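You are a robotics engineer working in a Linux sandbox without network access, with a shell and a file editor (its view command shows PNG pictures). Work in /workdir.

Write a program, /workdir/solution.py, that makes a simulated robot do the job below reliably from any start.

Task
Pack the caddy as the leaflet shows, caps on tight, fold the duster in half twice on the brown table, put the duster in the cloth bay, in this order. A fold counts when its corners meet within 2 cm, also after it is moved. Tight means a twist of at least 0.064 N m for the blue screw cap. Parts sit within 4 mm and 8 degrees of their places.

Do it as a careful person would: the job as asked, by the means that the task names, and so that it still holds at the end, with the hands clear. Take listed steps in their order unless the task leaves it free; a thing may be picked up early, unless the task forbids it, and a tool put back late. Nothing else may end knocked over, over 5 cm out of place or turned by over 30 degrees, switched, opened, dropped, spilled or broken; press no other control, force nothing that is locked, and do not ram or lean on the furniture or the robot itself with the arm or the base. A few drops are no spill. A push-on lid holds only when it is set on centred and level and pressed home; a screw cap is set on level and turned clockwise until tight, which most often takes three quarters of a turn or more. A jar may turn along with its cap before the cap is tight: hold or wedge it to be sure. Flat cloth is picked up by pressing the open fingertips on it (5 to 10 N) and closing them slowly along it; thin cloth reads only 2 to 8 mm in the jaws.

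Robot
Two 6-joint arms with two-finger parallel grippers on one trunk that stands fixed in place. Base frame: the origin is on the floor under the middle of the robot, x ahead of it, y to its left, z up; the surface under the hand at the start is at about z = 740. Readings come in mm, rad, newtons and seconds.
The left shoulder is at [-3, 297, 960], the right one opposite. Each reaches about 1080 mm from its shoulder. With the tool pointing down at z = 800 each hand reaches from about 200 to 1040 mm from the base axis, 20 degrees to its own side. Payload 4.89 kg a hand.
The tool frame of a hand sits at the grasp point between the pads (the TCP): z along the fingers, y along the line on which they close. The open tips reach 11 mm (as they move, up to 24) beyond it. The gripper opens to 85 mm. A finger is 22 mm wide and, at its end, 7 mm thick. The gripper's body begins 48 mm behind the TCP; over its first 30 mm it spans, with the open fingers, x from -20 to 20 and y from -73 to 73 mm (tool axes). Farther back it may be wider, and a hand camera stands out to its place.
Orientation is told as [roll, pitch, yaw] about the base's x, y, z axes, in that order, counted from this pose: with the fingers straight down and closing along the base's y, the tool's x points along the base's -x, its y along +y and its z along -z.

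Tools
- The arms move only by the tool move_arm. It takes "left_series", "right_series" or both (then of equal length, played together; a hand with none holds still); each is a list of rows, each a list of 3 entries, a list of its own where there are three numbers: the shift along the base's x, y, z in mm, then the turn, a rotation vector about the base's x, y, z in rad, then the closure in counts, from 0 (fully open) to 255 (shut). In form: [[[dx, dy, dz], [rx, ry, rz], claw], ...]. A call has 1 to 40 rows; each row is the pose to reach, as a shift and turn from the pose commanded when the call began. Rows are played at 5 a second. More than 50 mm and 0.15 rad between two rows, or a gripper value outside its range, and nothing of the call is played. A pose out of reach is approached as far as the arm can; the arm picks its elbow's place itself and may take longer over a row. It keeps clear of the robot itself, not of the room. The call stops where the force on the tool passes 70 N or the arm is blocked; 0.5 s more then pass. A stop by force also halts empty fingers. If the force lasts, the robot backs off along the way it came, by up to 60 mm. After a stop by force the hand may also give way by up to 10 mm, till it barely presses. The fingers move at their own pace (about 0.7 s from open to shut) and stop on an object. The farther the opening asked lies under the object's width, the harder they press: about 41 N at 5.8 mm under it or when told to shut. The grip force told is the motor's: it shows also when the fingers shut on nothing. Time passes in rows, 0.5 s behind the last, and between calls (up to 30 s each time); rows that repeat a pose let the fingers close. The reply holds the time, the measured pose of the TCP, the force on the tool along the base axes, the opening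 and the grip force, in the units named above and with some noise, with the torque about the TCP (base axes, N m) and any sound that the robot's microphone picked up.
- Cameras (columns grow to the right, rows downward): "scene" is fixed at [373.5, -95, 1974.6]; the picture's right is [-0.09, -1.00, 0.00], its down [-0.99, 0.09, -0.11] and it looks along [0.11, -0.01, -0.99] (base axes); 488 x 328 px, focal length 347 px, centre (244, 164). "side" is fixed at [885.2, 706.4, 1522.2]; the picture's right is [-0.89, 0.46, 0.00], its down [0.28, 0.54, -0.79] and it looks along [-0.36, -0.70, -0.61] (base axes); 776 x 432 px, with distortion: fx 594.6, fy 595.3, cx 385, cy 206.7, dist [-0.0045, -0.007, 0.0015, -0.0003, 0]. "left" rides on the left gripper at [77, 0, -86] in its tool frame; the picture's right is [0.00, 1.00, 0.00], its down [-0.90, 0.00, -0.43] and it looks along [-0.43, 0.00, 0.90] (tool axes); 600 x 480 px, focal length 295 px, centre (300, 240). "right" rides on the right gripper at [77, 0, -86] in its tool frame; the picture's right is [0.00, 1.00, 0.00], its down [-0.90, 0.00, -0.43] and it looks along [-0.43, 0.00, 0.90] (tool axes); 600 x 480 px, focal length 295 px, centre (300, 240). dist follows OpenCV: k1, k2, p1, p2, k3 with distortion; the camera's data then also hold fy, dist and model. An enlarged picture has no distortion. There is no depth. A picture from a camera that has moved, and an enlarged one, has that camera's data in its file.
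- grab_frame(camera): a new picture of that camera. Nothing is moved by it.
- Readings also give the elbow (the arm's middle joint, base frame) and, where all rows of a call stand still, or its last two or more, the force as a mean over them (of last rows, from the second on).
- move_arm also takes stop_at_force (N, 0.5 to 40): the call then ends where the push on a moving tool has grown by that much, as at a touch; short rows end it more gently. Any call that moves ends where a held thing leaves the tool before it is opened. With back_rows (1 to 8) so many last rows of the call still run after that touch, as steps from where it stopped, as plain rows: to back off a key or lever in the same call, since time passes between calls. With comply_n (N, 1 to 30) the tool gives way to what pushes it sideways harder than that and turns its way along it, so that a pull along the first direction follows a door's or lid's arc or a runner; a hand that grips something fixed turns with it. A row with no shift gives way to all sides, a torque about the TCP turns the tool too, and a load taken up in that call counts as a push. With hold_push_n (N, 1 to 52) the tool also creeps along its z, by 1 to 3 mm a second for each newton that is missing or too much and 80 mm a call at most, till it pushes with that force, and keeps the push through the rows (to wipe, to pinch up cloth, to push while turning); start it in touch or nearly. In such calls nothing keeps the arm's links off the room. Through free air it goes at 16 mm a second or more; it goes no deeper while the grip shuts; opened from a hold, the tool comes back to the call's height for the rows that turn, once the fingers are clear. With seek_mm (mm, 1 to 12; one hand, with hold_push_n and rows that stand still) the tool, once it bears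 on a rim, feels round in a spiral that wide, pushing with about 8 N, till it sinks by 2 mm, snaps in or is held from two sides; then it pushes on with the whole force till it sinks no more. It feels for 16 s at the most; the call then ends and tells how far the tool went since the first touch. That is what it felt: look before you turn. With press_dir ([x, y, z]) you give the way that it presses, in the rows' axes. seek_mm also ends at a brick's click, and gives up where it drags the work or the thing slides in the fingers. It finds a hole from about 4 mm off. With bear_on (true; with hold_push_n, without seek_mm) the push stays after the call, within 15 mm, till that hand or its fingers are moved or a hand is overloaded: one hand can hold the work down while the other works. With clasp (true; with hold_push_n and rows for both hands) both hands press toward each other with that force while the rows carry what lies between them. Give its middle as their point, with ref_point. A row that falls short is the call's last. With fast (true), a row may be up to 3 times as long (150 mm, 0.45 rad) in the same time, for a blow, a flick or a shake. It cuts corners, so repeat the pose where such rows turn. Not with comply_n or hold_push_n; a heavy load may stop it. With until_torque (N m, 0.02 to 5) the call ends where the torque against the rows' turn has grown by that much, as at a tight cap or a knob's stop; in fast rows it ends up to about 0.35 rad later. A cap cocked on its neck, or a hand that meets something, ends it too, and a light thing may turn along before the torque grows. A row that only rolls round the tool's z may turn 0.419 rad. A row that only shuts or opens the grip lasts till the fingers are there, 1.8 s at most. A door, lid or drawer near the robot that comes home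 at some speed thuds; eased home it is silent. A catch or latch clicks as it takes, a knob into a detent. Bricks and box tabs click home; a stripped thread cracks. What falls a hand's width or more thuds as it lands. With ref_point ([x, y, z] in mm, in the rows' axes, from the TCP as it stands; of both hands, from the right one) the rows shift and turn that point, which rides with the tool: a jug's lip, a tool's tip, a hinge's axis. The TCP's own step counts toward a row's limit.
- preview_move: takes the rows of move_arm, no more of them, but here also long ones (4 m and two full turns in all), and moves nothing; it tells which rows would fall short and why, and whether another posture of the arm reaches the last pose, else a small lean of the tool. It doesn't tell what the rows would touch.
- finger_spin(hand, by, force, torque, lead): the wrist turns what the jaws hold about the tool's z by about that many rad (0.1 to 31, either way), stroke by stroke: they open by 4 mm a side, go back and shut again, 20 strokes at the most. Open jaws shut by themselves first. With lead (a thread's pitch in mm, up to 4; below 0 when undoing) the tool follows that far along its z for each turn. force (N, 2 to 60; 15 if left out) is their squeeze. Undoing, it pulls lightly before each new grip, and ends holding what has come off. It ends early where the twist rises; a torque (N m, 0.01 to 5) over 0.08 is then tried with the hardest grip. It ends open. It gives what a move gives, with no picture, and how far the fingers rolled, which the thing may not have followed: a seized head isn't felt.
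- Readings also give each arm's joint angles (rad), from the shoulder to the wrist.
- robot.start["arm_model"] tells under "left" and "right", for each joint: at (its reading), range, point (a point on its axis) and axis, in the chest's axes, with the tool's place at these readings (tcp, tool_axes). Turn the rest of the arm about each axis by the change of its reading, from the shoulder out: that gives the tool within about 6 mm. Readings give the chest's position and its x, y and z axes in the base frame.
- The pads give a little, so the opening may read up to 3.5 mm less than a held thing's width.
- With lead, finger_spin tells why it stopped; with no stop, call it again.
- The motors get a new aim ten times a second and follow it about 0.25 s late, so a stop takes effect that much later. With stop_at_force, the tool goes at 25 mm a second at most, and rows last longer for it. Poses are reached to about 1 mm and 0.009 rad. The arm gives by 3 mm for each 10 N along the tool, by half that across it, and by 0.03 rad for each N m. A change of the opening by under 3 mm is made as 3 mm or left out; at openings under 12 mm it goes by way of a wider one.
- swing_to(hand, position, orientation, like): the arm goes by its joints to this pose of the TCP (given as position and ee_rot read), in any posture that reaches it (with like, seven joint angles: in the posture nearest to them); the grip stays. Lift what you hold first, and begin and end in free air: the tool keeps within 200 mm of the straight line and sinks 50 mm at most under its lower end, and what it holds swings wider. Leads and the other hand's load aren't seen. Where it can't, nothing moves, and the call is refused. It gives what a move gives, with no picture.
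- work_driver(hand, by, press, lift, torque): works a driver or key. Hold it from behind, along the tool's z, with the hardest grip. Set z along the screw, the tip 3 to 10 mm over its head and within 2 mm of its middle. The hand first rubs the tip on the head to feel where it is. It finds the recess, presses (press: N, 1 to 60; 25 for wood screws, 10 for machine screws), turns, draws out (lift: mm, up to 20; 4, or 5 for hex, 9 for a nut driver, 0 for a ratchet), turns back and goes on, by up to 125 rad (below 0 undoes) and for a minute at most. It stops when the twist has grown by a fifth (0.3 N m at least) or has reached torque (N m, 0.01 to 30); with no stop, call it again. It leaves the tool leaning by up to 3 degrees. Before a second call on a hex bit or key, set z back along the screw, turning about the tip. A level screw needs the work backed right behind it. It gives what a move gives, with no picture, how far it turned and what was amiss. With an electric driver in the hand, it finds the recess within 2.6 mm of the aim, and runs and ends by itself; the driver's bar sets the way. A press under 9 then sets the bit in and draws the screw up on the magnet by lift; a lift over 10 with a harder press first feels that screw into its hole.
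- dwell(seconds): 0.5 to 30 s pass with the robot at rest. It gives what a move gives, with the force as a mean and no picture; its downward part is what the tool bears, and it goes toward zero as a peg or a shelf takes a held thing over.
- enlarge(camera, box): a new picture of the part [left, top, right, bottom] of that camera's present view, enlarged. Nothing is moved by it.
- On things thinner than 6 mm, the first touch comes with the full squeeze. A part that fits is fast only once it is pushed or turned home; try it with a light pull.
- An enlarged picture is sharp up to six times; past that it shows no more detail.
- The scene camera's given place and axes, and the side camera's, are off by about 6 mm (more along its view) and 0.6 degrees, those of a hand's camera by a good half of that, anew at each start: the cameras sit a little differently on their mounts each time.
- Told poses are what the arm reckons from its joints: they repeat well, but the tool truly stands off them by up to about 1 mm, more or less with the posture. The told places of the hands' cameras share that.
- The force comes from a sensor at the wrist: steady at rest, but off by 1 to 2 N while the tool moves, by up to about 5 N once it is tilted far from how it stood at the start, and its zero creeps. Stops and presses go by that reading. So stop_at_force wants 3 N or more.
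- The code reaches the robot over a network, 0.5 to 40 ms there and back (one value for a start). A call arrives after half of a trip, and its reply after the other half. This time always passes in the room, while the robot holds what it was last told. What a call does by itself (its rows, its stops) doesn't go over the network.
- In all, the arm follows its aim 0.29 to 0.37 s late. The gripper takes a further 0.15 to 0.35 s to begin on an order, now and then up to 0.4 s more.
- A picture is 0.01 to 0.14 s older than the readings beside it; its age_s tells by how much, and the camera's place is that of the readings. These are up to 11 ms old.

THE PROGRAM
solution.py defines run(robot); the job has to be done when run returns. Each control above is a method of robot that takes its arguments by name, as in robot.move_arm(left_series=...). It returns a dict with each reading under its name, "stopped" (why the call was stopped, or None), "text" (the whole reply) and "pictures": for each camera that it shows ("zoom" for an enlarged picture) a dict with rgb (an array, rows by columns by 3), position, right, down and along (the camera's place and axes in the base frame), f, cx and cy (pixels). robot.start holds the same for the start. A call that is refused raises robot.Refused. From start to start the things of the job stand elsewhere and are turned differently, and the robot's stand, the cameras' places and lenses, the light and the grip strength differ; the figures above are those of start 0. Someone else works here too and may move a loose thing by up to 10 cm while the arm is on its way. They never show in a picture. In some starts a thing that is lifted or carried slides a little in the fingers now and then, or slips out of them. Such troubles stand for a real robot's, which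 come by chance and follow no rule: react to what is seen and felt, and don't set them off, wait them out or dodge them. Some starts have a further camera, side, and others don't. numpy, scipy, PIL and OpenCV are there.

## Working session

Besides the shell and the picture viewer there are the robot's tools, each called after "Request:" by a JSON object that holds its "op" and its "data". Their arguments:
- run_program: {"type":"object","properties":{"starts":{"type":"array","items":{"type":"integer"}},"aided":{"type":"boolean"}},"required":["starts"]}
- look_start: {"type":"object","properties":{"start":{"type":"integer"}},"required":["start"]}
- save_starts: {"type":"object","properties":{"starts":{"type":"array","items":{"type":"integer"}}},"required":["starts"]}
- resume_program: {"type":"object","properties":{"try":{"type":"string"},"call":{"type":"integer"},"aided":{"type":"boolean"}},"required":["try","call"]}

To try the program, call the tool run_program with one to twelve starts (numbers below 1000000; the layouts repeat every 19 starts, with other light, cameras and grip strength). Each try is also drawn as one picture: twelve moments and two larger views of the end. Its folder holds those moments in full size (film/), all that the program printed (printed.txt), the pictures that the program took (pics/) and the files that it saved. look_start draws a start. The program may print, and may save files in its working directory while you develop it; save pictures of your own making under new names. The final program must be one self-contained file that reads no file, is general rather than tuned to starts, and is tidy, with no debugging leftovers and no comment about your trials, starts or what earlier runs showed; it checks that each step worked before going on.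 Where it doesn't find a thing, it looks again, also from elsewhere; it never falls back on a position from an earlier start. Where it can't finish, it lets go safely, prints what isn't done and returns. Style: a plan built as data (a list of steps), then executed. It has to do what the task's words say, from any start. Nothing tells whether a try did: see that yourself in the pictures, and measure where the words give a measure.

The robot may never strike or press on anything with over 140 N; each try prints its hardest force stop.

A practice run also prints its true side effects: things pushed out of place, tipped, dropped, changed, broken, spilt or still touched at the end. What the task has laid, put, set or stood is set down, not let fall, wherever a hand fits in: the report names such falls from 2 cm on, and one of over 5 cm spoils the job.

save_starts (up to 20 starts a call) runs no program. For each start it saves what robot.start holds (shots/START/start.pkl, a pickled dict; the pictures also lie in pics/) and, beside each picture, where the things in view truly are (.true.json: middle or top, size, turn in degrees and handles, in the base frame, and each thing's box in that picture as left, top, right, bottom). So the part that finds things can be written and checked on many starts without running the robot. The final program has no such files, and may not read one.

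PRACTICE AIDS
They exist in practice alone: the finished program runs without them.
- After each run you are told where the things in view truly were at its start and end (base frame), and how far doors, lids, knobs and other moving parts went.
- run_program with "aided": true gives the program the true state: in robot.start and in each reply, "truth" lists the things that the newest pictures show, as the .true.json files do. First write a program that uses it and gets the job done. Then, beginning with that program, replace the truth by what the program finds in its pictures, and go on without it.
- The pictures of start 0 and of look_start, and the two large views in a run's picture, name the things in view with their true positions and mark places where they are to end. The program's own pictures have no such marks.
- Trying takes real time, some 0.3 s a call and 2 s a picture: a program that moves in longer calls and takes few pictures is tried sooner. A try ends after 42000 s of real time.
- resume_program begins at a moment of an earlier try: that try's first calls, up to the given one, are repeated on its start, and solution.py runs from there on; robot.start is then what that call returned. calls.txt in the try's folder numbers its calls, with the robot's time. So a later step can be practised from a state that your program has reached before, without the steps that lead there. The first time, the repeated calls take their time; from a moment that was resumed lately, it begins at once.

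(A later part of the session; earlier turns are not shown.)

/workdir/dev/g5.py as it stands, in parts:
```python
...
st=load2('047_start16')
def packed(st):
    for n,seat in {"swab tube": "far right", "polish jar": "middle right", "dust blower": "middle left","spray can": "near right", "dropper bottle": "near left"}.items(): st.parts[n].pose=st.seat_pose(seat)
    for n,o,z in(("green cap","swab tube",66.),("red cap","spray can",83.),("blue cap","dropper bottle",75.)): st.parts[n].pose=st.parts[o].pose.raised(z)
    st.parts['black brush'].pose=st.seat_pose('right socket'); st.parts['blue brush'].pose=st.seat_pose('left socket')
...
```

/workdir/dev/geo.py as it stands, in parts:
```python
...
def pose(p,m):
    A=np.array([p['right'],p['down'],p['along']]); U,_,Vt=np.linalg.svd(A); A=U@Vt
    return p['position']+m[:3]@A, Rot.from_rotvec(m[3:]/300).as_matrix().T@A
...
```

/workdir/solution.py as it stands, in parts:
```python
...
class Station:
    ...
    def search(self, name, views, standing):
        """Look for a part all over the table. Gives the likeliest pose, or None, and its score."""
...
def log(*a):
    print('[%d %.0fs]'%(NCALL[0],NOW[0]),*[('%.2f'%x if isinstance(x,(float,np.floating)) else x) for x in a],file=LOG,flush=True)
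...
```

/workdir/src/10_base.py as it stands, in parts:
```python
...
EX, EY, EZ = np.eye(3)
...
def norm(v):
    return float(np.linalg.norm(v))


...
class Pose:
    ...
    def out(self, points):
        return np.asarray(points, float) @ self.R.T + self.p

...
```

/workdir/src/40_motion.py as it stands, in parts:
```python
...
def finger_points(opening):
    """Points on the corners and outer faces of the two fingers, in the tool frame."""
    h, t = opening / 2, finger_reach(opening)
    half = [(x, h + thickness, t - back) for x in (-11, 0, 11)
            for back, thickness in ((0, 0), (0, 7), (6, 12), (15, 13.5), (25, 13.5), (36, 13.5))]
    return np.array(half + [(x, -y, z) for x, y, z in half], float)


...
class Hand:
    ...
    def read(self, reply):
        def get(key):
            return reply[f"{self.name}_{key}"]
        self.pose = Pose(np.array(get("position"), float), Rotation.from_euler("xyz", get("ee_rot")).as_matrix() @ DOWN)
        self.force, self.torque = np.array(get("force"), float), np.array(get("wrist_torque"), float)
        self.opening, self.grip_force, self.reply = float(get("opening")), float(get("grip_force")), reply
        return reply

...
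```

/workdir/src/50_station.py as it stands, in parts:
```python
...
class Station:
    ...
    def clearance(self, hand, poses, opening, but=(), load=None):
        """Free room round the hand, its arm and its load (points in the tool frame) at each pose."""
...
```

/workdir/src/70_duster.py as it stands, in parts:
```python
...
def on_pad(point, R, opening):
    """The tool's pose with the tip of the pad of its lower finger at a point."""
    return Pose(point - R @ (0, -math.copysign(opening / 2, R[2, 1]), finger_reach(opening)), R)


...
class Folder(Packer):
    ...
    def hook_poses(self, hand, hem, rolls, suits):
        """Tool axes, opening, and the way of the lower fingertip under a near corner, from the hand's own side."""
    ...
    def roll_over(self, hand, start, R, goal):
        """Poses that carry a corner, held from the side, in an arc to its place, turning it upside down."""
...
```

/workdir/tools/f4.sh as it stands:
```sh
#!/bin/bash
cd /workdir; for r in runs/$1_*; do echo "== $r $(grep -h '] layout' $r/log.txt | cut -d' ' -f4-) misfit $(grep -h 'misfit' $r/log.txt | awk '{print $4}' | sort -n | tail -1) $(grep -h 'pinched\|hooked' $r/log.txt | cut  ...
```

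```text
truly, at the end (base frame, mm): dropper bottle middle [691.0, -578.0, 791.0], turned 180.0 degrees; red spray can middle [691.0, -650.0, 799.0], turned -128.0 degrees; dust blower middle [759.0, -578.0, 802.0], turned -100.0 degrees; polish jar middle [759.0, -650.0, 770.0], turned 130.0 degrees; swab tube middle [827.0, -649.0, 784.0], turned 142.0 degrees; soft dusting brush middle [829.0, -559.0, 816.0], turned -57.0 degrees; stiff flux brush middle [830.0, -602.0, 816.0], turned -18.0 degrees; blue screw cap middle [691.0, -578.0, 831.0], turned -145.0 degrees; red snap cap middle [691.0, -650.0, 844.0], turned -5.0 degrees; green push cap middle [827.0, -649.0, 820.0], turned -105.0 degrees; duster middle [765.0, -430.0, 751.0], its own corners [[839.0, -512.0, 750.0], [838.0, -508.0, 747.0], [838.0, -512.0, 749.0], [840.0, -507.0, 750.0]], 27% lying open; brown table top [794.0, -320.0, 740.0], turned -90.0 degrees; cloth bay top [759.0, -433.0, 746.0], turned -90.0 degrees; cleaning kit leaflet middle [982.0, -462.0, 873.0], turned -88.0 degrees; teal caddy middle [759.0, -510.0, 766.0], turned -90.0 degrees; mailer front wall middle [516.0, 560.0, 741.0], turned to 0.0 degrees (shut 90.0, open 0.0)
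truly, parts that move: mailer front wall turns from 90 (shut) to 0 (open) degrees: 0 at the start, 0 to 0 on the way, 0 at the end; mailer right front ear turns from 90 (shut) to 0 (open) degrees: -0 at the start, -0 to -0 on the way, -0 at the end; mailer right inner wall turns from 90 (shut) to 0 (open) degrees: 0 at the start, 0 to 0 on the way, 0 at the end

start 39: the program ran to its end; ended at 873 s after 355 calls; force stops 0; side effects: none; picture: runs/057_start39/film.png
truly, at the start (base frame, mm): dropper bottle middle [515.0, -220.0, 785.0], turned 104.0 degrees; red spray can middle [499.0, -285.0, 793.0], turned -97.0 degrees; dust blower middle [504.0, -374.0, 796.0], turned -99.0 degrees; polish jar middle [503.0, -467.0, 764.0], turned -89.0 degrees; swab tube middle [515.0, -548.0, 778.0], turned -178.0 degrees; soft dusting brush middle [380.0, -454.0, 759.0], turned 5.0 degrees; stiff flux brush middle [416.0, -451.0, 759.0], turned 5.0 degrees; blue screw cap middle [461.0, -177.0, 750.0], turned -1.0 degrees; red snap cap middle [403.0, -265.0, 755.0], turned -92.0 degrees; green push cap middle [402.0, -334.0, 748.0], turned 150.0 degrees; duster middle [589.0, 70.0, 741.0], its own corners [[439.0, 253.0, 742.0], [410.0, -69.0, 741.0], [731.0, -105.0, 741.0], [760.0, 217.0, 741.0]], 100% lying open; brown table top [694.0, -170.0, 740.0], turned -90.0 degrees; cloth bay top [659.0, -283.0, 746.0], turned -90.0 degrees; brush rest middle [398.0, -438.0, 749.0], turned -85.0 degrees; teal caddy middle [659.0, -360.0, 766.0], turned -90.0 degrees
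truly, at the end (base frame, mm): dropper bottle middle [591.0, -429.0, 791.0], turned 79.0 degrees; red spray can middle [591.0, -501.0, 799.0], turned -96.0 degrees; dust blower middle [660.0, -428.0, 802.0], turned -89.0 degrees; polish jar middle [659.0, -500.0, 770.0], turned -89.0 degrees; swab tube middle [727.0, -501.0, 784.0], turned -178.0 degrees; soft dusting brush middle [729.0, -408.0, 816.0], turned -85.0 degrees; stiff flux brush middle [730.0, -452.0, 816.0], turned -7.0 degrees; blue screw cap middle [591.0, -429.0, 831.0], turned -26.0 degrees; red snap cap middle [591.0, -501.0, 844.0], turned -91.0 degrees; green push cap middle [727.0, -501.0, 820.0], turned 145.0 degrees; duster middle [666.0, -281.0, 751.0], its own corners [[743.0, -361.0, 750.0], [743.0, -350.0, 747.0], [742.0, -358.0, 748.0], [746.0, -355.0, 749.0]], 27% lying open; brown table top [694.0, -170.0, 740.0], turned -90.0 degrees; cloth bay top [659.0, -283.0, 746.0], turned -90.0 degrees; cleaning kit leaflet middle [889.0, -353.0, 873.0], turned -90.0 degrees; teal caddy middle [659.0, -360.0, 766.0], turned -90.0 degrees; mailer right front ear middle [417.0, 589.0, 741.0], turned to -0.0 degrees (shut 90.0, open 0.0)
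truly, parts that move: mailer right front ear turns from 90 (shut) to 0 (open) degrees: -0 at the start, -0 to -0 on the way, -0 at the end; mailer right inner wall turns from 90 (shut) to 0 (open) degrees: 0 at the start, 0 to 0 on the way, 0 at the end; mailer right wall top turns from 90 (shut) to 0 (open) degrees: 0 at the start, 0 to 0 on the way, 0 at the end
FAILED stand the blue brush in the left socket the blue brush slipped out of the jaws

start 41: the program ran to its end; ended at 874 s after 362 calls; force stops 0; side effects: none; picture: runs/057_start41/film.png
truly, at the start (base frame, mm): dropper bottle middle [614.0, -259.0, 785.0], turned -92.0 degrees; red spray can middle [586.0, -332.0, 793.0], turned -90.0 degrees; dust blower middle [604.0, -444.0, 796.0], turned -102.0 degrees; polish jar middle [602.0, -536.0, 764.0], turned -87.0 degrees; swab tube middle [499.0, -617.0, 778.0], turned -28.0 degrees; soft dusting brush middle [486.0, -509.0, 759.0], turned 0.0 degrees; stiff flux brush middle [522.0, -509.0, 759.0], turned 0.0 degrees; blue screw cap middle [699.0, -194.0, 750.0], turned -167.0 degrees; red snap cap middle [510.0, -319.0, 755.0], turned 51.0 degrees; green push cap middle [527.0, -398.0, 748.0], turned 42.0 degrees; duster middle [707.0, -5.0, 741.0], its own corners [[530.0, 153.0, 742.0], [550.0, -170.0, 741.0], [873.0, -156.0, 741.0], [853.0, 166.0, 741.0]], 100% lying open; brown table top [794.0, -220.0, 740.0], turned -90.0 degrees; cloth bay top [759.0, -333.0, 746.0], turned -90.0 degrees; brush rest middle [505.0, -494.0, 749.0], turned -90.0 degrees; teal caddy middle [759.0, -410.0, 766.0], turned -90.0 degrees; label middle [702.0, 325.0, 815.0], turned -90.0 degrees
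truly, at the end (base frame, mm): dropper bottle middle [692.0, -477.0, 791.0], turned -108.0 degrees; red spray can middle [691.0, -551.0, 799.0], turned -89.0 degrees; dust blower middle [759.0, -477.0, 802.0], turned -102.0 degrees; polish jar middle [759.0, -550.0, 770.0], turned -86.0 degrees; swab tube middle [827.0, -550.0, 784.0], turned -28.0 degrees; soft dusting brush middle [829.0, -458.0, 816.0], turned -86.0 degrees; stiff flux brush middle [829.0, -503.0, 816.0], turned 23.0 degrees; blue screw cap middle [692.0, -477.0, 831.0], turned -179.0 degrees; red snap cap middle [691.0, -551.0, 844.0], turned 52.0 degrees; green push cap middle [827.0, -550.0, 820.0], turned 31.0 degrees; duster middle [764.0, -329.0, 751.0], its own corners [[834.0, -412.0, 749.0], [845.0, -403.0, 747.0], [843.0, -408.0, 749.0], [842.0, -393.0, 750.0]], 27% lying open; brown table top [794.0, -220.0, 740.0], turned -90.0 degrees; cloth bay top [759.0, -333.0, 746.0], turned -90.0 degrees; cleaning kit leaflet middle [999.0, -317.0, 873.0], turned -90.0 degrees; teal caddy middle [759.0, -410.0, 766.0], turned -90.0 degrees; mailer right inner wall middle [606.0, 461.0, 741.0], turned to 0.0 degrees (shut 90.0, open 0.0)
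truly, parts that move: mailer right inner wall turns from 90 (shut) to 0 (open) degrees: 0 at the start, 0 to 0 on the way, 0 at the end; mailer right front ear turns from 90 (shut) to 0 (open) degrees: -0 at the start, -0 to -0 on the way, -0 at the end; mailer front wall turns from 90 (shut) to 0 (open) degrees: 0 at the start, 0 to 0 on the way, 0 at the end; mailer right outer wall turns from 90 (shut) to 0 (open) degrees: -0 at the start, -0 to -0 on the way, -0 at the end; mailer right wall top turns from 90 (shut) to 0 (open) degrees: 0 at the start, 0 to 0 on the way, 0 at the end

start 43: the program ran to its end; ended at 850 s after 376 calls; force stops 0; side effects: none; picture: runs/057_start43/film.png
truly, at the start (base frame, mm): dropper bottle middle [490.0, -253.0, 785.0], turned -91.0 degrees; red spray can middle [410.0, -316.0, 793.0], turned -112.0 degrees; dust blower middle [463.0, -393.0, 796.0], turned -94.0 degrees; polish jar middle [505.0, -501.0, 764.0], turned -76.0 degrees; swab tube middle [474.0, -586.0, 778.0], turned 179.0 degrees; soft dusting brush middle [390.0, -510.0, 759.0], turned -2.0 degrees; stiff flux brush middle [426.0, -512.0, 759.0], turned -2.0 degrees; blue screw cap middle [426.0, -248.0, 750.0], turned 37.0 degrees; red snap cap middle [378.0, -186.0, 755.0], turned -165.0 degrees; green push cap middle [385.0, -390.0, 748.0], turned -117.0 degrees; duster middle [568.0, 45.0, 741.0], its own corners [[392.0, 204.0, 742.0], [411.0, -119.0, 741.0], [733.0, -107.0, 741.0], [715.0, 215.0, 741.0]], 100% lying open; brown table top [694.0, -220.0, 740.0], turned -90.0 degrees; cloth bay top [659.0, -333.0, 746.0], turned -90.0 degrees; brush rest middle [410.0, -496.0, 749.0], turned -92.0 degrees; teal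 caddy middle [659.0, -410.0, 766.0], turned -90.0 degrees; label middle [602.0, 325.0, 815.0], turned -90.0 degrees
truly, at the end (base frame, mm): dropper bottle middle [591.0, -479.0, 791.0], turned -159.0 degrees; red spray can middle [591.0, -549.0, 799.0], turned -111.0 degrees; dust blower middle [659.0, -478.0, 802.0], turned -95.0 degrees; polish jar middle [659.0, -550.0, 770.0], turned -76.0 degrees; swab tube middle [727.0, -551.0, 784.0], turned 177.0 degrees; soft dusting brush middle [729.0, -459.0, 816.0], turned -61.0 degrees; stiff flux brush middle [729.0, -503.0, 816.0], turned -8.0 degrees; blue screw cap middle [591.0, -479.0, 831.0], turned -28.0 degrees; red snap cap middle [591.0, -549.0, 844.0], turned -166.0 degrees; green push cap middle [727.0, -551.0, 820.0], turned -122.0 degrees; duster middle [668.0, -331.0, 751.0], its own corners [[742.0, -414.0, 750.0], [740.0, -406.0, 747.0], [743.0, -410.0, 748.0], [743.0, -410.0, 750.0]], 27% lying open; brown table top [694.0, -220.0, 740.0], turned -90.0 degrees; cloth bay top [659.0, -333.0, 746.0], turned -90.0 degrees; cleaning kit leaflet middle [917.0, -297.0, 873.0], turned -91.0 degrees; teal caddy middle [659.0, -410.0, 766.0], turned -90.0 degrees; mailer right front ear middle [417.0, 539.0, 741.0], turned to -0.0 degrees (shut 90.0, open 0.0)
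truly, parts that move: mailer right inner wall turns from 90 (shut) to 0 (open) degrees: 0 at the start, 0 to 0 on the way, 0 at the end; mailer front wall turns from 90 (shut) to 0 (open) degrees: 0 at the start, 0 to 0 on the way, 0 at the end; mailer right front ear turns from 90 (shut) to 0 (open) degrees: -0 at the start, -0 to -0 on the way, -0 at the end; mailer right outer wall turns from 90 (shut) to 0 (open) degrees: -0 at the start, -0 to -0 on the way, -0 at the end; mailer right wall top turns from 90 (shut) to 0 (open) degrees: 0 at the start, 0 to 0 on the way, 0 at the end

start 44: the program ran to its end; ended at 881 s after 358 calls; force stops 0; side effects: none; picture: runs/057_start44/film.png
truly, at the start (base frame, mm): dropper bottle middle [539.0, -272.0, 785.0], turned 81.0 degrees; red spray can middle [611.0, -269.0, 793.0], turned -98.0 degrees; dust blower middle [607.0, -384.0, 796.0], turned -81.0 degrees; polish jar middle [597.0, -489.0, 764.0], turned -102.0 degrees; swab tube middle [613.0, -565.0, 778.0], turned 48.0 degrees; soft dusting brush middle [501.0, -515.0, 759.0], turned -2.0 degrees; stiff flux brush middle [537.0, -516.0, 759.0], turned -2.0 degrees; blue screw cap middle [497.0, -114.0, 750.0], turned 8.0 degrees; red snap cap middle [472.0, -322.0, 755.0], turned 77.0 degrees; green push cap middle [516.0, -398.0, 748.0], turned -74.0 degrees; duster middle [704.0, -21.0, 741.0], its own corners [[520.0, 128.0, 742.0], [556.0, -194.0, 741.0], [877.0, -164.0, 741.0], [841.0, 158.0, 741.0]], 100% lying open; brown table top [794.0, -220.0, 740.0], turned -90.0 degrees; cloth bay top [759.0, -333.0, 746.0], turned -90.0 degrees; brush rest middle [520.0, -501.0, 749.0], turned -92.0 degrees; label middle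 [702.0, 325.0, 815.0], turned -90.0 degrees
truly, at the end (base frame, mm): dropper bottle middle [691.0, -478.0, 791.0], turned 69.0 degrees; red spray can middle [691.0, -550.0, 799.0], turned -98.0 degrees; dust blower middle [759.0, -478.0, 802.0], turned -81.0 degrees; polish jar middle [759.0, -550.0, 770.0], turned -102.0 degrees; swab tube middle [828.0, -550.0, 784.0], turned 47.0 degrees; soft dusting brush middle [829.0, -459.0, 816.0], turned -59.0 degrees; stiff flux brush middle [830.0, -503.0, 816.0], turned -6.0 degrees; blue screw cap middle [691.0, -478.0, 831.0], turned 0.0 degrees; red snap cap middle [691.0, -550.0, 844.0], turned 76.0 degrees; green push cap middle [828.0, -550.0, 820.0], turned -77.0 degrees; duster middle [760.0, -332.0, 751.0], its own corners [[839.0, -409.0, 750.0], [842.0, -401.0, 747.0], [842.0, -406.0, 749.0], [842.0, -396.0, 750.0]], 26% lying open; brown table top [794.0, -220.0, 740.0], turned -90.0 degrees; cloth bay top [759.0, -333.0, 746.0], turned -90.0 degrees; cleaning kit leaflet middle [999.0, -336.0, 873.0], turned -95.0 degrees; teal caddy middle [759.0, -410.0, 766.0], turned -90.0 degrees; mailer right front ear middle [517.0, 539.0, 741.0], turned to -0.0 degrees (shut 90.0, open 0.0)
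truly, parts that move: mailer front wall turns from 90 (shut) to 0 (open) degrees: 0 at the start, 0 to 0 on the way, 0 at the end; mailer right front ear turns from 90 (shut) to 0 (open) degrees: -0 at the start, -0 to -0 on the way, -0 at the end; mailer right outer wall turns from 90 (shut) to 0 (open) degrees: -0 at the start, -0 to -0 on the way, -0 at the end

start 55: the program ran to its end; ended at 962 s after 391 calls; force stops 0; side effects: none; picture: runs/057_start55/film.png
truly, at the start (base frame, mm): dropper bottle middle [563.0, -271.0, 785.0], turned -45.0 degrees; red spray can middle [550.0, -368.0, 793.0], turned -81.0 degrees; dust blower middle [554.0, -477.0, 796.0], turned -87.0 degrees; polish jar middle [556.0, -574.0, 764.0], turned -4.0 degrees; swab tube middle [525.0, -687.0, 778.0], turned 27.0 degrees; soft dusting brush middle [455.0, -563.0, 759.0], turned 4.0 degrees; stiff flux brush middle [490.0, -561.0, 759.0], turned 4.0 degrees; blue screw cap middle [461.0, -249.0, 750.0], turned -167.0 degrees; red snap cap middle [451.0, -333.0, 755.0], turned -28.0 degrees; green push cap middle [480.0, -407.0, 748.0], turned -111.0 degrees; duster middle [611.0, -9.0, 741.0], its own corners [[438.0, 153.0, 742.0], [450.0, -170.0, 741.0], [773.0, -164.0, 741.0], [761.0, 158.0, 741.0]], 100% lying open; brown table top [744.0, -270.0, 740.0], turned -90.0 degrees; cloth bay top [709.0, -383.0, 746.0], turned -90.0 degrees; brush rest middle [472.0, -547.0, 749.0], turned -86.0 degrees; teal caddy middle [709.0, -460.0, 766.0], turned -90.0 degrees; label middle [652.0, 275.0, 815.0], turned -90.0 degrees
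truly, at the end (base frame, mm): dropper bottle middle [640.0, -528.0, 791.0], turned -70.0 degrees; red spray can middle [642.0, -600.0, 799.0], turned -82.0 degrees; dust blower middle [708.0, -529.0, 802.0], turned 96.0 degrees; polish jar middle [709.0, -600.0, 770.0], turned -4.0 degrees; swab tube middle [777.0, -599.0, 784.0], turned 26.0 degrees; soft dusting brush middle [779.0, -509.0, 816.0], turned -57.0 degrees; stiff flux brush middle [780.0, -552.0, 816.0], turned -45.0 degrees; blue screw cap middle [640.0, -528.0, 831.0], turned 174.0 degrees; red snap cap middle [642.0, -600.0, 844.0], turned -25.0 degrees; green push cap middle [777.0, -599.0, 820.0], turned -154.0 degrees; duster middle [717.0, -378.0, 751.0], its own corners [[790.0, -462.0, 751.0], [790.0, -456.0, 747.0], [790.0, -459.0, 749.0], [790.0, -454.0, 750.0]], 26% lying open; brown table top [744.0, -270.0, 740.0], turned -90.0 degrees; cloth bay top [709.0, -383.0, 746.0], turned -90.0 degrees; cleaning kit leaflet middle [954.0, -472.0, 873.0], turned -87.0 degrees; teal caddy middle [709.0, -460.0, 766.0], turned -90.0 degrees; mailer right front ear middle [467.0, 489.0, 741.0], turned to -0.0 degrees (shut 90.0, open 0.0)
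truly, parts that move: mailer right front ear turns from 90 (shut) to 0 (open) degrees: -0 at the start, -0 to -0 on the way, -0 at the end; mailer front wall turns from 90 (shut) to 0 (open) degrees: 0 at the start, 0 to 0 on the way, 0 at the end; mailer right outer wall turns from 90 (shut) to 0 (open) degrees: -0 at the start, -0 to -0 on the way, -0 at the end; mailer right inner wall turns from 90 (shut) to 0 (open) degrees: 0 at the start, 0 to 0 on the way, 0 at the end
FAILED stand the dust blower in its pocket the dust blower slipped out of the jaws
```

```bash
cd /workdir && tools/f4.sh 057 12 | cut -c1-170; grep -h "] hook " runs/057_start26/log.txt | head -2;  grep -h "] hook " runs/057_start22/log.txt | head -3; grep -h "] hook " runs/057_start39/log.txt | head -3; cat dev/g5.py
```

```text
== runs/057_start21 2 {} misfit 0.00 pinched 2.90 3.20 
159x326 3d 323 c1 [-303,277,1] rel [[-2,2,12],[4,318,9],[-1,323,1]] top 756
324x160 3d 323 c1 [-12,292,1] rel [[-2,-3,11],[-318,-5,9],[-323,-11,-1]] top 756
326x159 3d 324 c1 [-12,299,1] rel [[-2,-3,11],[-319,-13,9],[-323,-19,-1]] top 756
324x159 3d 324 c1 [-12,299,1] rel [[-2,-3,11],[-319,-13,9],[-323,-20,-2]] top 756
== runs/057_start22 3 {} misfit 0.00 pinched 2.20 1.90 hooked 3.00 3.00 hooked 85.10 5.50 
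162x323 3d 323 c1 [-300,277,1] rel [[-9,8,12],[6,322,8],[0,323,1]] top 757
324x159 3d 324 c1 [-10,342,1] rel [[-8,-9,12],[-322,-5,8],[-324,-12,-1]] top 757
323x160 3d 325 c1 [-9,348,1] rel [[-8,-9,12],[-323,-13,8],[-324,-20,-1]] top 757
down c1 (-14,347,1) rel (-5,-12,4) (-13,3,24) (-12,-4,31) 3d 33 R (-17,18,13) w 2.20 2.20 Fy 2.4 x -0.99 -0.99
156x166 3d 14 c1 [-14,346,1] rel [[-4,-10,1],[1,1,3],[-5,-12,3]] top 769
166x156 3d 13 c1 [-323,369,1] rel [[-10,4,0],[0,-1,3],[-12,5,3]] top 769
towed c1 (48,24,48) rel (-4,-11,1) (-3,0,4) (-8,-18,2) 3d 20 R (-6,-15,-28) w 85.10 5.20 Fy 1.3 x -1.00 -0.26
152x163 3d 16 c1 [83,16,7] rel [[-1,-10,2],[0,-1,3],[-6,-14,3]] top 772
end [-2.34 1.67 5.02]
== runs/057_start26 7 {} misfit 0.00 pinched 2.50 2.50 
159x326 3d 327 c1 [-299,279,1] rel [[1,-4,11],[-2,314,11],[-3,323,1]] top 756
327x159 3d 328 c1 [-12,296,1] rel [[4,1,11],[-314,-13,11],[-323,-14,-2]] top 756
327x159 3d 328 c1 [-12,296,1] rel [[4,1,11],[-314,-12,12],[-323,-14,-2]] top 756
326x159 3d 328 c1 [-12,296,1] rel [[4,1,11],[-314,-12,12],[-323,-14,-3]] top 756
327x158 3d 328 c1 [-12,296,1] rel [[4,1,11],[-314,-12,12],[-323,-14,-2]] top 756
== runs/057_start27 8 {} misfit 0.00 pinched 2.40 2.40 hooked 2.70 2.40 hooked 84.80 5.60 
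159x325 3d 323 c1 [-299,276,1] rel [[-3,4,13],[4,315,8],[0,323,1]] top 757
324x157 3d 323 c1 [-11,346,1] rel [[-4,-3,13],[-315,-11,8],[-323,-16,-1]] top 757
down c1 (-14,346,1) rel (-4,-6,4) (-20,7,27) (-11,3,31) 3d 34 R (-17,26,12) w 2.40 2.40 Fy -2.1 x -0.99 -0.99
155x164 3d 10 c1 [-14,346,1] rel [[-3,-6,0],[-5,-2,3],[-4,-9,3]] top 771
164x155 3d 10 c1 [-326,370,-1] rel [[-6,3,1],[-2,5,3],[-9,4,3]] top 770
towed c1 (46,21,49) rel (-3,-6,0) (-4,-5,-2) (-7,-13,2) 3d 15 R (-4,-10,-28) w 84.80 4.80 Fy 0.5 x -1.00 -0.26
151x162 3d 13 c1 [83,13,7] rel [[-2,-5,1],[-5,-2,3],[-6,-11,2]] top 775
end [0.26 5.42 4.65]
== runs/057_start29 10 {} misfit 0.00 pinched 4.10 2.80 
159x324 3d 323 c1 [-306,281,1] rel [[-1,1,11],[8,314,8],[5,323,1]] top 756
327x160 3d 323 c1 [-12,396,1] rel [[-1,-1,11],[-315,-11,9],[-323,-15,-1]] top 756
325x160 3d 323 c1 [-12,396,1] rel [[-1,-1,11],[-315,-11,9],[-323,-15,-2]] top 756
324x160 3d 323 c1 [-13,400,1] rel [[0,0,11],[-315,-16,10],[-322,-21,-2]] top 756
== runs/057_start31 12 {} misfit 0.00 pinched 4.10 3.10 hooked 2.90 2.90 hooked 85.20 5.30 
159x328 3d 325 c1 [-298,274,3] rel [[0,-1,11],[-15,315,9],[-18,323,0]] top 756
326x160 3d 326 c1 [-10,409,3] rel [[1,-1,11],[-316,-17,10],[-324,-20,-1]] top 756
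down c1 (-18,407,3) rel (2,-2,3) (-12,8,28) (-1,8,29) 3d 31 R (-9,29,11) w 2.90 2.40 Fy 0.1 x -0.99 -0.99
158x162 3d 6 c1 [-18,407,3] rel [[2,-3,1],[2,3,3],[5,0,4]] top 768
160x160 3d 8 c1 [-333,434,-2] rel [[-3,-3,1],[2,-3,4],[-1,-6,5]] top 768
161x159 3d 8 c1 [-335,435,-5] rel [[-2,-2,1],[2,-3,5],[-1,-6,5]] top 768
towed c1 (44,7,46) rel (-2,-2,4) (-2,2,6) (-4,-2,10) 3d 11 R (-2,4,-25) w 85.20 4.30 Fy 2.1 x -1.00 -0.26
155x160 3d 5 c1 [80,1,9] rel [[0,-4,2],[2,1,3],[1,-4,3]] top 775
end [7.33 1.04 6.57]
== runs/057_start35 16 {} misfit 0.00 pinched 2.50 2.50 
159x326 3d 327 c1 [-304,276,2] rel [[3,-3,11],[5,314,10],[3,324,0]] top 756
328x159 3d 328 c1 [-12,344,2] rel [[4,3,11],[-313,-11,10],[-323,-14,-1]] top 756
326x160 3d 327 c1 [-12,344,2] rel [[4,4,11],[-314,-10,12],[-322,-14,-2]] top 756
== runs/057_start39 1 {} misfit 0.00 pinched 2.40 2.70 hooked 2.70 2.70 hooked 84.80 5.60 
160x326 3d 324 c1 [-298,279,1] rel [[-5,3,12],[1,319,7],[-2,324,1]] top 756
326x159 3d 323 c1 [-10,296,1] rel [[-2,-6,12],[-318,-12,7],[-323,-15,-1]] top 756
down c1 (-17,294,1) rel (-1,-8,2) (-15,2,30) (-6,3,31) 3d 34 R (-10,25,13) w 2.40 2.40 Fy 0.4 x -0.99 -0.99
156x165 3d 9 c1 [-17,293,1] rel [[-1,-7,1],[4,-3,2],[3,-8,2]] top 765
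164x157 3d 8 c1 [-327,325,0] rel [[-7,1,0],[-4,-4,1],[-8,-2,1]] top 765
towed c1 (46,21,46) rel (-3,-10,2) (-3,-5,8) (-6,-12,10) 3d 17 R (-4,-11,-26) w 84.80 4.40 Fy -0.3 x -1.00 -0.26
155x161 3d 11 c1 [84,11,7] rel [[-1,-8,1],[3,-5,2],[0,-11,3]] top 772
end [6.47 2.51 4.79]
== runs/057_start41 3 {} misfit 0.00 pinched 2.40 2.70 hooked 2.40 2.70 hooked 84.80 4.10 
160x323 3d 324 c1 [-300,278,1] rel [[-6,5,11],[7,321,6],[0,324,1]] top 756
322x159 3d 323 c1 [-12,343,1] rel [[-5,-7,11],[-322,-5,7],[-323,-12,-1]] top 756
324x157 3d 324 c1 [-12,351,1] rel [[-4,-7,11],[-322,-13,7],[-323,-20,-1]] top 756
down c1 (-13,350,1) rel (-4,-8,3) (-15,9,22) (-14,1,31) 3d 34 R (-21,22,12) w 2.40 2.40 Fy 2.7 x -0.99 -0.99
156x162 3d 19 c1 [-13,350,1] rel [[-3,-7,2],[-1,8,3],[-6,-10,2]] top 772
162x157 3d 18 c1 [-329,370,-1] rel [[-7,3,1],[8,0,4],[-9,6,1]] top 772
towed c1 (45,19,49) rel (-2,-8,1) (1,7,-1) (-5,-14,-1) 3d 22 R (-3,-9,-28) w 84.80 4.10 Fy 0.9 x -1.00 -0.26
156x158 3d 21 c1 [86,7,7] rel [[-2,-5,2],[-3,10,3],[-11,-9,2]] top 779
end [4.57 3.43 4.95]
== runs/057_start43 5 {} misfit 0.00 pinched 2.90 2.90 hooked 2.90 2.90 hooked 85.30 5.20 
159x324 3d 325 c1 [-300,277,1] rel [[-2,-2,4],[-3,314,11],[-4,323,1]] top 755
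325x160 3d 325 c1 [-10,348,1] rel [[1,-3,4],[-315,-16,11],[-324,-17,-1]] top 755
down c1 (-18,349,1) rel (2,-2,4) (-16,5,28) (-5,6,29) 3d 33 R (-10,25,12) w 2.90 2.30 Fy -0.7 x -0.99 -0.99
158x163 3d 7 c1 [-18,349,1] rel [[2,-2,1],[2,-1,3],[2,-4,5]] top 765
163x158 3d 6 c1 [-330,373,-4] rel [[-2,-2,1],[-2,-2,3],[-5,-2,3]] top 766
towed c1 (44,14,45) rel (-1,-3,5) (-2,-3,8) (-5,-8,10) 3d 14 R (-3,-5,-25) w 85.30 3.90 Fy 1.1 x -1.00 -0.26
155x164 3d 9 c1 [81,4,7] rel [[3,-4,1],[3,-4,3],[2,-8,3]] top 773
end [9.52 1.61 5.36]
== runs/057_start44 6 {} misfit 0.00 pinched 2.80 2.80 hooked 2.40 2.80 hooked 85.20 4.00 
159x324 3d 323 c1 [-305,278,1] rel [[-2,2,13],[6,319,7],[1,323,1]] top 756
323x160 3d 323 c1 [-13,345,1] rel [[-2,-3,13],[-319,-7,8],[-323,-12,-1]] top 756
down c1 (-17,346,1) rel (-1,-5,2) (-13,9,25) (-8,3,31) 3d 32 R (-13,24,13) w 2.40 2.40 Fy 2.1 x -0.99 -0.99
155x163 3d 12 c1 [-17,346,1] rel [[-1,-5,1],[1,5,3],[-2,-7,2]] top 768
163x156 3d 13 c1 [-329,369,-1] rel [[-5,2,1],[5,-1,4],[-7,2,2]] top 768
163x156 3d 12 c1 [-332,370,-2] rel [[-5,2,1],[4,-1,5],[-7,2,2]] top 768
towed c1 (44,18,47) rel (-2,-5,1) (0,3,3) (-5,-11,4) 3d 15 R (-2,-8,-27) w 85.20 4.00 Fy 2.0 x -1.00 -0.27
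156x161 3d 13 c1 [83,10,7] rel [[0,-5,2],[0,5,3],[-3,-8,3]] top 774
end [1.45 0.95 4.89]
== runs/057_start55 17 {} misfit 0.00 pinched 4.40 2.90 hooked 8.80 2.30 hooked 84.40 5.20 
159x326 3d 324 c1 [-300,276,2] rel [[-1,4,13],[2,315,8],[-1,324,1]] top 756
324x160 3d 323 c1 [-12,395,2] rel [[-3,0,12],[-314,-10,9],[-323,-13,-1]] top 756
325x159 3d 324 c1 [-10,401,2] rel [[-2,-1,12],[-314,-19,9],[-323,-22,-1]] top 756
down c1 (-15,399,2) rel (-2,-2,8) (-19,10,28) (-7,8,30) 3d 35 R (-12,30,11) w 2.90 2.30 Fy 0.9 x -0.99 -0.99
155x161 3d 6 c1 [-15,399,2] rel [[-1,-2,1],[-2,2,3],[3,-2,4]] top 771
162x155 3d 6 c1 [-332,423,-3] rel [[-2,1,1],[2,2,5],[-2,-3,5]] top 770
towed c1 (44,13,47) rel (-2,-5,2) (-2,-1,2) (-5,-6,9) 3d 12 R (-3,-4,-26) w 84.40 4.40 Fy 1.9 x -1.00 -0.25
153x159 3d 8 c1 [81,2,8] rel [[0,-3,2],[0,2,3],[0,-6,4]] top 776
end [8.79 2.32 5.87]
[302 695s] hook 444.14 z [ 0.   -0.5  -0.87] x [ 1.  0. -0.] 85.00 [-328.    429.64  -21.65]
[302 695s] hook 280.98 z [-0.    0.5  -0.87] x [ 1.  0. -0.] 85.00 [-328.    295.48  -21.65]
[311 737s] hook 492.76 z [ 0.13 -0.75 -0.64] x [ 0.98  0.17 -0.  ] 49.70 [-327.    471.61  -16.07]
[311 737s] hook 329.28 z [ 0.13  0.75 -0.64] x [ 0.98 -0.17 -0.  ] 49.70 [-327.    350.43  -16.07]
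[343 831s] hook 367.41 z [ 0.13  0.75 -0.64] x [-0.98  0.17  0.  ] 49.70 [-327.    388.56  -16.07]
[311 739s] hook 441.85 z [ 0.11 -0.63 -0.77] x [ 0.98  0.17 -0.  ] 64.02 [-327.    423.78  -19.15]
[311 739s] hook 280.00 z [ 0.11  0.63 -0.77] x [ 0.98 -0.17 -0.  ] 64.02 [-327.    298.07  -19.15]
[342 832s] hook 319.49 z [ 0.11  0.63 -0.77] x [-0.98  0.17 -0.  ] 64.02 [-327.    337.56  -19.15]
exec(open('/workdir/dev/lib.py').read())
st=load2('047_start16')
def packed(st):
    for n,seat in {"swab tube": "far right", "polish jar": "middle right", "dust blower": "middle left","spray can": "near right", "dropper bottle": "near left"}.items(): st.parts[n].pose=st.seat_pose(seat)
    for n,o,z in(("green cap","swab tube",66.),("red cap","spray can",83.),("blue cap","dropper bottle",75.)): st.parts[n].pose=st.parts[o].pose.raised(z)
    st.parts['black brush'].pose=st.seat_pose('right socket'); st.parts['blue brush'].pose=st.seat_pose('left socket')
for c in ((709,-360),(659,-360),(609,-360),(759,-410),(759,-360),(659,-410),(609,-460),(759,-510),(609,-410),(709,-460)):
    st.caddy=st.table=Pose(np.array([*c,740.])); packed(st); out=[]; t=time.time()
    for hand,hem,rolls in ((st.left,st.lane+82,(-180,0,-170,-160)),(st.right,st.lane-82,(-180,0,-170,-160)),(st.right,st.lane+40-82,(0,))):
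        def suits(hand,tip,R):
            g=tip+EX*300; g[2]=754
            return len(rolls)==1 or st.clearance(hand,st.roll_over(hand,tip,R,g),4.).min()>4
        try:
            R,w,tips=st.hook_poses(hand,hem,rolls,suits); g=tips[-1]+EX*300; g[2]=754; P=st.roll_over(hand,tips[-1],R,g)
            rl=hand.posture(np.array([x.p for x in P]),np.array([x.R for x in P]))[1]
            step=max(norm(rotvec(b.R@a.R.T)) for a,b in zip(P,P[1:])); 
            out.append('z%s x%.2f,%.2f out%d'%(R[:,2],R[0,0],R[2,0],st.front-st.table.into(tips[1])[0])+(' r%.2f>%.2f s%.2f %.2f'%(rl[0],rl[-1],step,norm(rotvec(P[24].R@R.T))) if len(rolls)>1 else ''))
        except Failed: out.append('none')
    print(c,st.lane,*out,'%.1fs'%(time.time()-t),sep=' | ')
```

View /workdir/runs/057_start26/film.png

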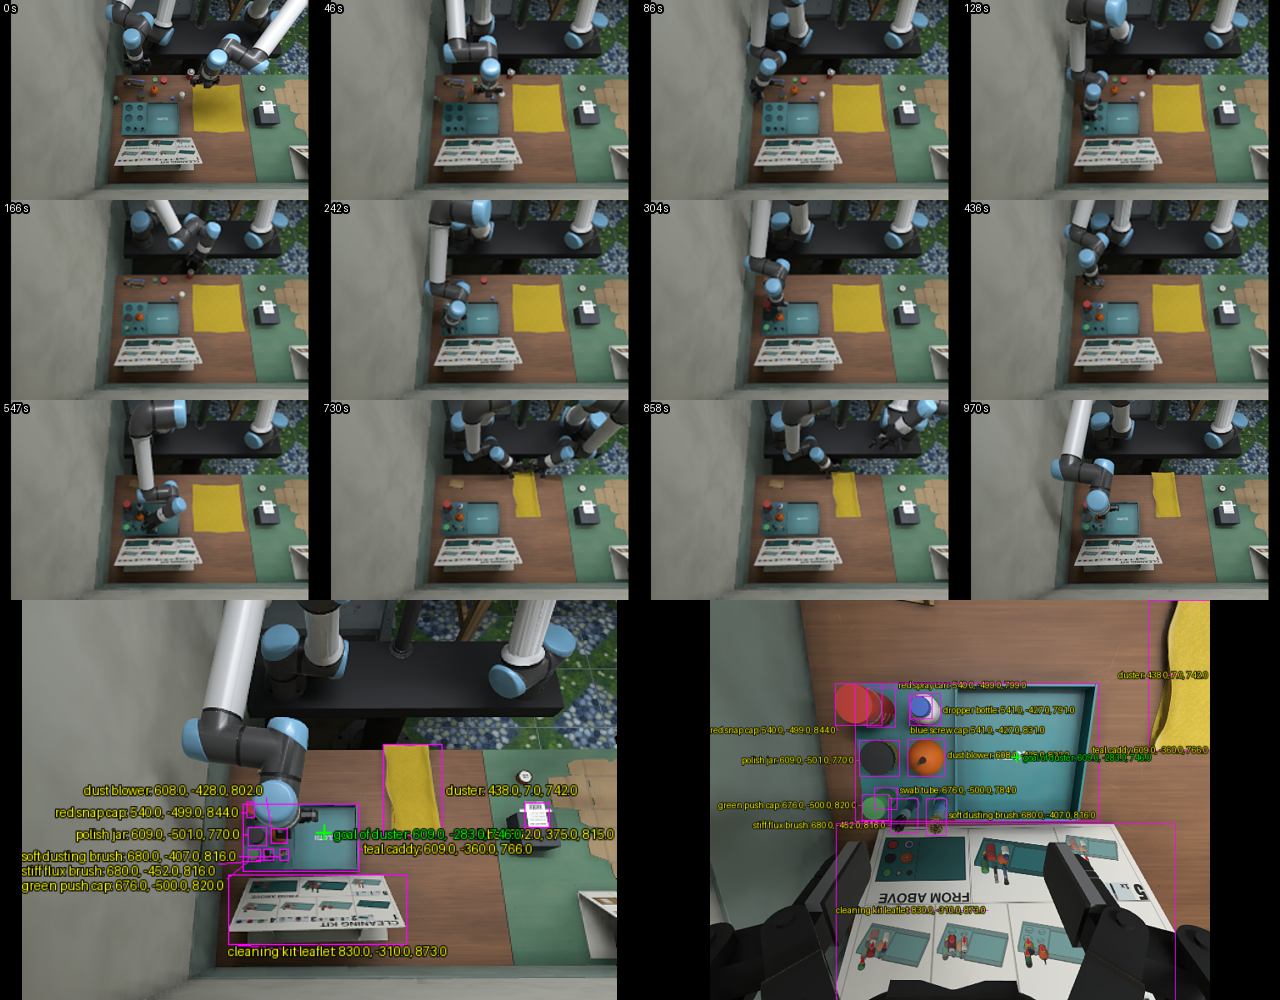

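```bash
cd /workdir && cat > dev/g6.py <<'E'
exec(open('/workdir/dev/g5.py').read().split('for c in')[0])
def balls(hand,pose,w):
    c,r=hand.balls([pose],w); f=finger_points(w)
    return np.vstack([c[0],pose.out(f)]),np.r_[r,np.zeros(len(f))]
def gap(pl,wl,pr,wr):
    a,ra=balls(st.left,pl,wl); b,rb=balls(st.right,pr,wr)
    return min((np.linalg.norm(a[:,None]-b,axis=-1)-ra[:,None]-rb).min(), ((a[:,1]-ra)[-36:].min()-(b[:,1]+rb)[-36:].max()))
for c in ((709,-360),(659,-360),(609,-360),(759,-410),(759,-360),(659,-410),(609,-460),(759,-510),(609,-410),(709,-460)):
    st.caddy=st.table=Pose(np.array([*c,740.])); packed(st); out=[]; H=[]
    for hand,hem,rolls in ((st.left,st.lane+80,(-180,0,-170,-160)),(st.right,st.lane-80,(-180,0,-170,-160))):
        def suits(hand,tip,R):
            g=tip+EX*300; g[2]=754
            return len(rolls)==1 or st.clearance(hand,st.roll_over(hand,tip,R,g),4.).min()>4
        R,w,tips=st.hook_poses(hand,hem,rolls,suits); g=tips[-1]+EX*300; g[2]=754; P=st.roll_over(hand,tips[-1],R,g)
        H.append((R,w,tips,P))
    (Rl,wl,tl,Pl),(Rr,wr,tr,Pr)=H
    sim=[gap(on_pad(a,Rl,wl),wl,on_pad(b,Rr,wr),wr) for a,b in zip(tl,tr)]
    seq1=[gap(on_pad(tl[1],Rl,wl),wl,on_pad(b,Rr,wr),wr) for b in tr[1:]]
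    seq2=[gap(on_pad(a,Rl,wl),wl,on_pad(tr[-1],Rr,4),4) for a in tl]
    print(c,'w %.0f'%wl,'sim',np.round(sim),'seq',np.round(seq1),np.round(seq2),'roll %.0f'%min(gap(a,3,b,3) for a,b in zip(Pl,Pr)))
E
python dev/g6.py
```

```text
(709, -360) w 50 sim [120. 120.  42.  30.] seq [120.  81.  75.] [104. 104.  65.  59.] roll 83
(659, -360) w 64 sim [85. 85. 13. -5.] seq [85. 49. 40.] [85. 85. 49. 40.] roll 81
(609, -360) w 85 sim [ 34.  34. -31. -56.] seq [ 34.   1. -11.] [59. 59. 27. 14.] roll 78
(759, -410) w 50 sim [120. 120.  42.  30.] seq [120.  81.  75.] [104. 104.  65.  59.] roll 83
(759, -360) w 50 sim [120. 120.  42.  30.] seq [120.  81.  75.] [104. 104.  65.  59.] roll 83
(659, -410) w 64 sim [85. 85. 13. -5.] seq [85. 49. 40.] [85. 85. 49. 40.] roll 81
(609, -460) w 85 sim [ 34.  34. -31. -56.] seq [ 34.   1. -11.] [59. 59. 27. 14.] roll 78
(759, -510) w 50 sim [121. 121.  43.  31.] seq [121.  82.  76.] [104. 104.  64.  59.] roll 83
(609, -410) w 85 sim [ 34.  34. -31. -56.] seq [ 34.   1. -11.] [59. 59. 27. 14.] roll 78
(709, -460) w 50 sim [120. 120.  42.  30.] seq [120.  81.  75.] [104. 104.  65.  59.] roll 83
```

```bash
cd /workdir && cat > tools/f5.py <<'E'
import sys,glob,re,numpy as np
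for pre in sys.argv[1:]:
  for r in sorted(glob.glob(f'/workdir/runs/{pre}_*')):
    try: L=open(r+'/log.txt').read().split('\n'); src=open(r+'/solution.py').read()
    except Exception: continue
    m=re.search(r'FIRST_FOLD_SHORT = (\([^)]*\))',src); lay=[l.split('layout')[1] for l in L if '] layout' in l]
    seen=[l for l in L if '## seen' in l]; out=[]; st=0
    def rel(l): return np.array(eval(l.split('rel ')[1].split(' top')[0]))
    f1=[l for l in seen if 300<float(l.split('3d ')[1].split()[0])<345]
    f2=[l for l in seen if float(l.split('3d ')[1].split()[0])<100]
    s=r.split('/')[-1]+(lay[0] if lay else '')+' '+(m.group(1) if m else '')
    if f1: a=rel(f1[0]); s+=' | R %3d,%3d L %3d,%3d'%(a[0][0],a[0][1],*(a[1]-a[2])[:2])
    for l in ([f2[0],f2[-1]] if f2 else []):
        a=rel(l); s+=' | '+' '.join('%3d,%3d'%tuple(x[:2]) for x in a)+' =%s'%l.split('3d ')[1].split()[0]
    print(s)
E
python tools/f5.py 046 047 048 049 057; grep -n "FIRST_FOLD_SHORT\b" runs/049_start22/solution.py | head -3
```

```text
046_start0 0 {'back': 12, 'arc': 105}  | R   0,  0 L   7, -6 |   1, -2   5, 10   5,  0 =13 |  -2, -1   8, -6   0, -5 =12
046_start1 1 {'back': 12, 'arc': 135}  | R   1, -3 L   3,-10 |   4,  0  36,  8  45, -1 =45 |  -1, -2   9,-38  -2,-47 =47
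046_start10 10 {'back': 20, 'arc': 120}  | R   1, -1 L   7, -6 |   1,  1  16, 30  15, 25 =35 |   0, -1  31,-21  24,-17 =37
046_start12 12 {'back': 20, 'arc': 120, 'lay': 22}  | R  -2,  2 L   9, -5 |  -1, -3  17, 16  10,  0 =26 |  -3,  1  14,-19  -1,-13 =26
046_start2 2 {'back': 20, 'arc': 80}  | R   2, -3 L   2, -9 |   2,  0  15,  9   7,  0 =17 |   0, -2   7,-18  -1,-12 =19
046_start3 3 {'back': 20, 'arc': 105}  | R  -3,  1 L   6, -6 |   1, -4   2,  6   1,  0 =10 |  -4,  0   6, -3  -1, -1 =11
046_start4 4 {'back': 20, 'arc': 135}  | R  -2,  3 L   6, -5 |  -2, -5   0,  7   4, -1 =12 |  -7,  2   5,  4  -3, -8 =16
046_start5 5 {'back': 28, 'arc': 120}  | R   0, -5 L  -1,-10 |   5, -1  -6,  3  -5,  5 =13 |  -1, -6   5,  5   6,  4 =14
047_start1 1 {} 
047_start10 10 {}  | R  -1,  1 L   5, -5 |  -1, -4  -5,  5   5,  8 =22 |  -5,  1   6,-16   1, -7 =23
047_start11 11 {}  | R  -3,  3 L   8, -4 |  -2, -7  -4,  8  -6, -9 =17 |   0, -4  -2, 11 -11, -8 =21
047_start12 12 {}  | R  -2,  4 L  10, -1 |  -4, -5   0, 10  -9,-14 =26 |  -1, -7  -1,  8 -13,-20 =31
047_start16 16 {}  | R  -1, -3 L   2, -9 |   3, -2 -37, 13 -51,  3 =55 |   1, -3 -58, 12 -71,  5 =73
047_start17 17 {}  | R   0,  1 L   6, -5 |   0, -2  -3, 10  -7, -7 =17 |   1,  0  -2, 12 -10, -6 =20
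047_start2 2 {}  | R   2, -6 L   0,-12 |   3,  0 -10, 14  -9,  5 =39 |   6, -1 -24, 19 -26,  4 =37
047_start6 6 {}  | R  -2,  1 L   5, -4 |   0, -5 -10, -4  -9,-11 =16 |   0, -5   1, -1 -10,-12 =16
047_start7 7 {}  | R  -1,  0 L   6, -5 |  -1, -3  31, 26   5,  0 =43 |  -7,  1   8,-39  -4,-11 =43
048_start2 
049_start20 1 {}  | R  -4,  6 L   3, -3 |  -4, -8   1, -9   0,-11 =11 |  -1, -8   3,-12  -1,-16 =16
049_start21 2 {}  | R  -2, -3 L   1, -8
049_start22 3 {}  | R -11,  4 L   1, -2 |  -1,-11   5,-10   4,-13 =14 | -11,  3 -11, -4 -13, -2 =13
049_start23 4 {}  | R  -5,  0 L   1, -6 |   2, -6   3, -3   5, -4 =8 |   1, -6   2, -4   0, -8 =9
049_start24 5 {}  | R   1, -3 L   4, -9 |   4,  0   2,  0   4,  0 =6 |   4, -1   3, -1   1, -3 =5
049_start26 7 {}  | R   1, -4 L  -3,-11
049_start27 8 {}  | R  -7,  9 L   4, -4 |  -3, -9   3,  1   0, -7 =12 |  -2,-10   3,  0  -3, -9 =11
049_start29 10 {}  | R  -1, -3 L   3,-10
049_start31 12 {}  | R  -4, -1 L  -2, -9 |   4, -4   1, -4   4, -1 =6 |   2, -5   0, -4  -2, -4 =7
049_start35 16 {}  | R  -2, -1 L   3, -9
049_start36 17 {}  | R  -5,  1 L  -1, -7 |   2, -7   0, -6   1, -4 =7 |   0, -7   0, -4  -2, -5 =7
049_start38 0 {}  | R  -8,  3 L   2, -4 |   0, -9   8, -1   7, -8 =11 |   0, -8   9, -2   6, -8 =11
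057_start21 2 {} (42.0, 60.0) | R  -2,  2 L   5, -5
057_start22 3 {} (42.0, 60.0) | R  -9,  8 L   6, -1 |  -4,-10   1,  1  -5,-12 =14 |  -1,-10   0, -1  -6,-14 =16
057_start26 7 {} (42.0, 60.0) | R   1, -4 L   1, -9
057_start27 8 {} (42.0, 60.0) | R  -3,  4 L   4, -8 |  -3, -6  -5, -2  -4, -9 =10 |  -2, -5  -5, -2  -6,-11 =13
057_start29 10 {} (42.0, 60.0) | R  -1,  1 L   3, -9
057_start31 12 {} (42.0, 60.0) | R   0, -1 L   3, -8 |   2, -3   2,  3   5,  0 =6 |   0, -4   2,  1   1, -4 =5
057_start35 16 {} (42.0, 60.0) | R   3, -3 L   2,-10
057_start39 1 {} (42.0, 60.0) | R  -5,  3 L   3, -5 |  -1, -7   4, -3   3, -8 =9 |  -1, -8   3, -5   0,-11 =11
057_start41 3 {} (42.0, 60.0) | R  -6,  5 L   7, -3 |  -3, -7  -1,  8  -6,-10 =19 |  -2, -5  -3, 10 -11, -9 =21
057_start43 5 {} (42.0, 60.0) | R  -2, -2 L   1, -9 |   2, -2   2, -1   2, -4 =7 |   3, -4   3, -4   2, -8 =9
057_start44 6 {} (42.0, 60.0) | R  -2,  2 L   5, -4 |  -1, -5   1,  5  -2, -7 =12 |   0, -5   0,  5  -3, -8 =13
057_start55 17 {} (42.0, 60.0) | R  -1,  4 L   3, -9 |  -1, -2  -2,  2   3, -2 =6 |   0, -3   0,  2   0, -6 =8
```

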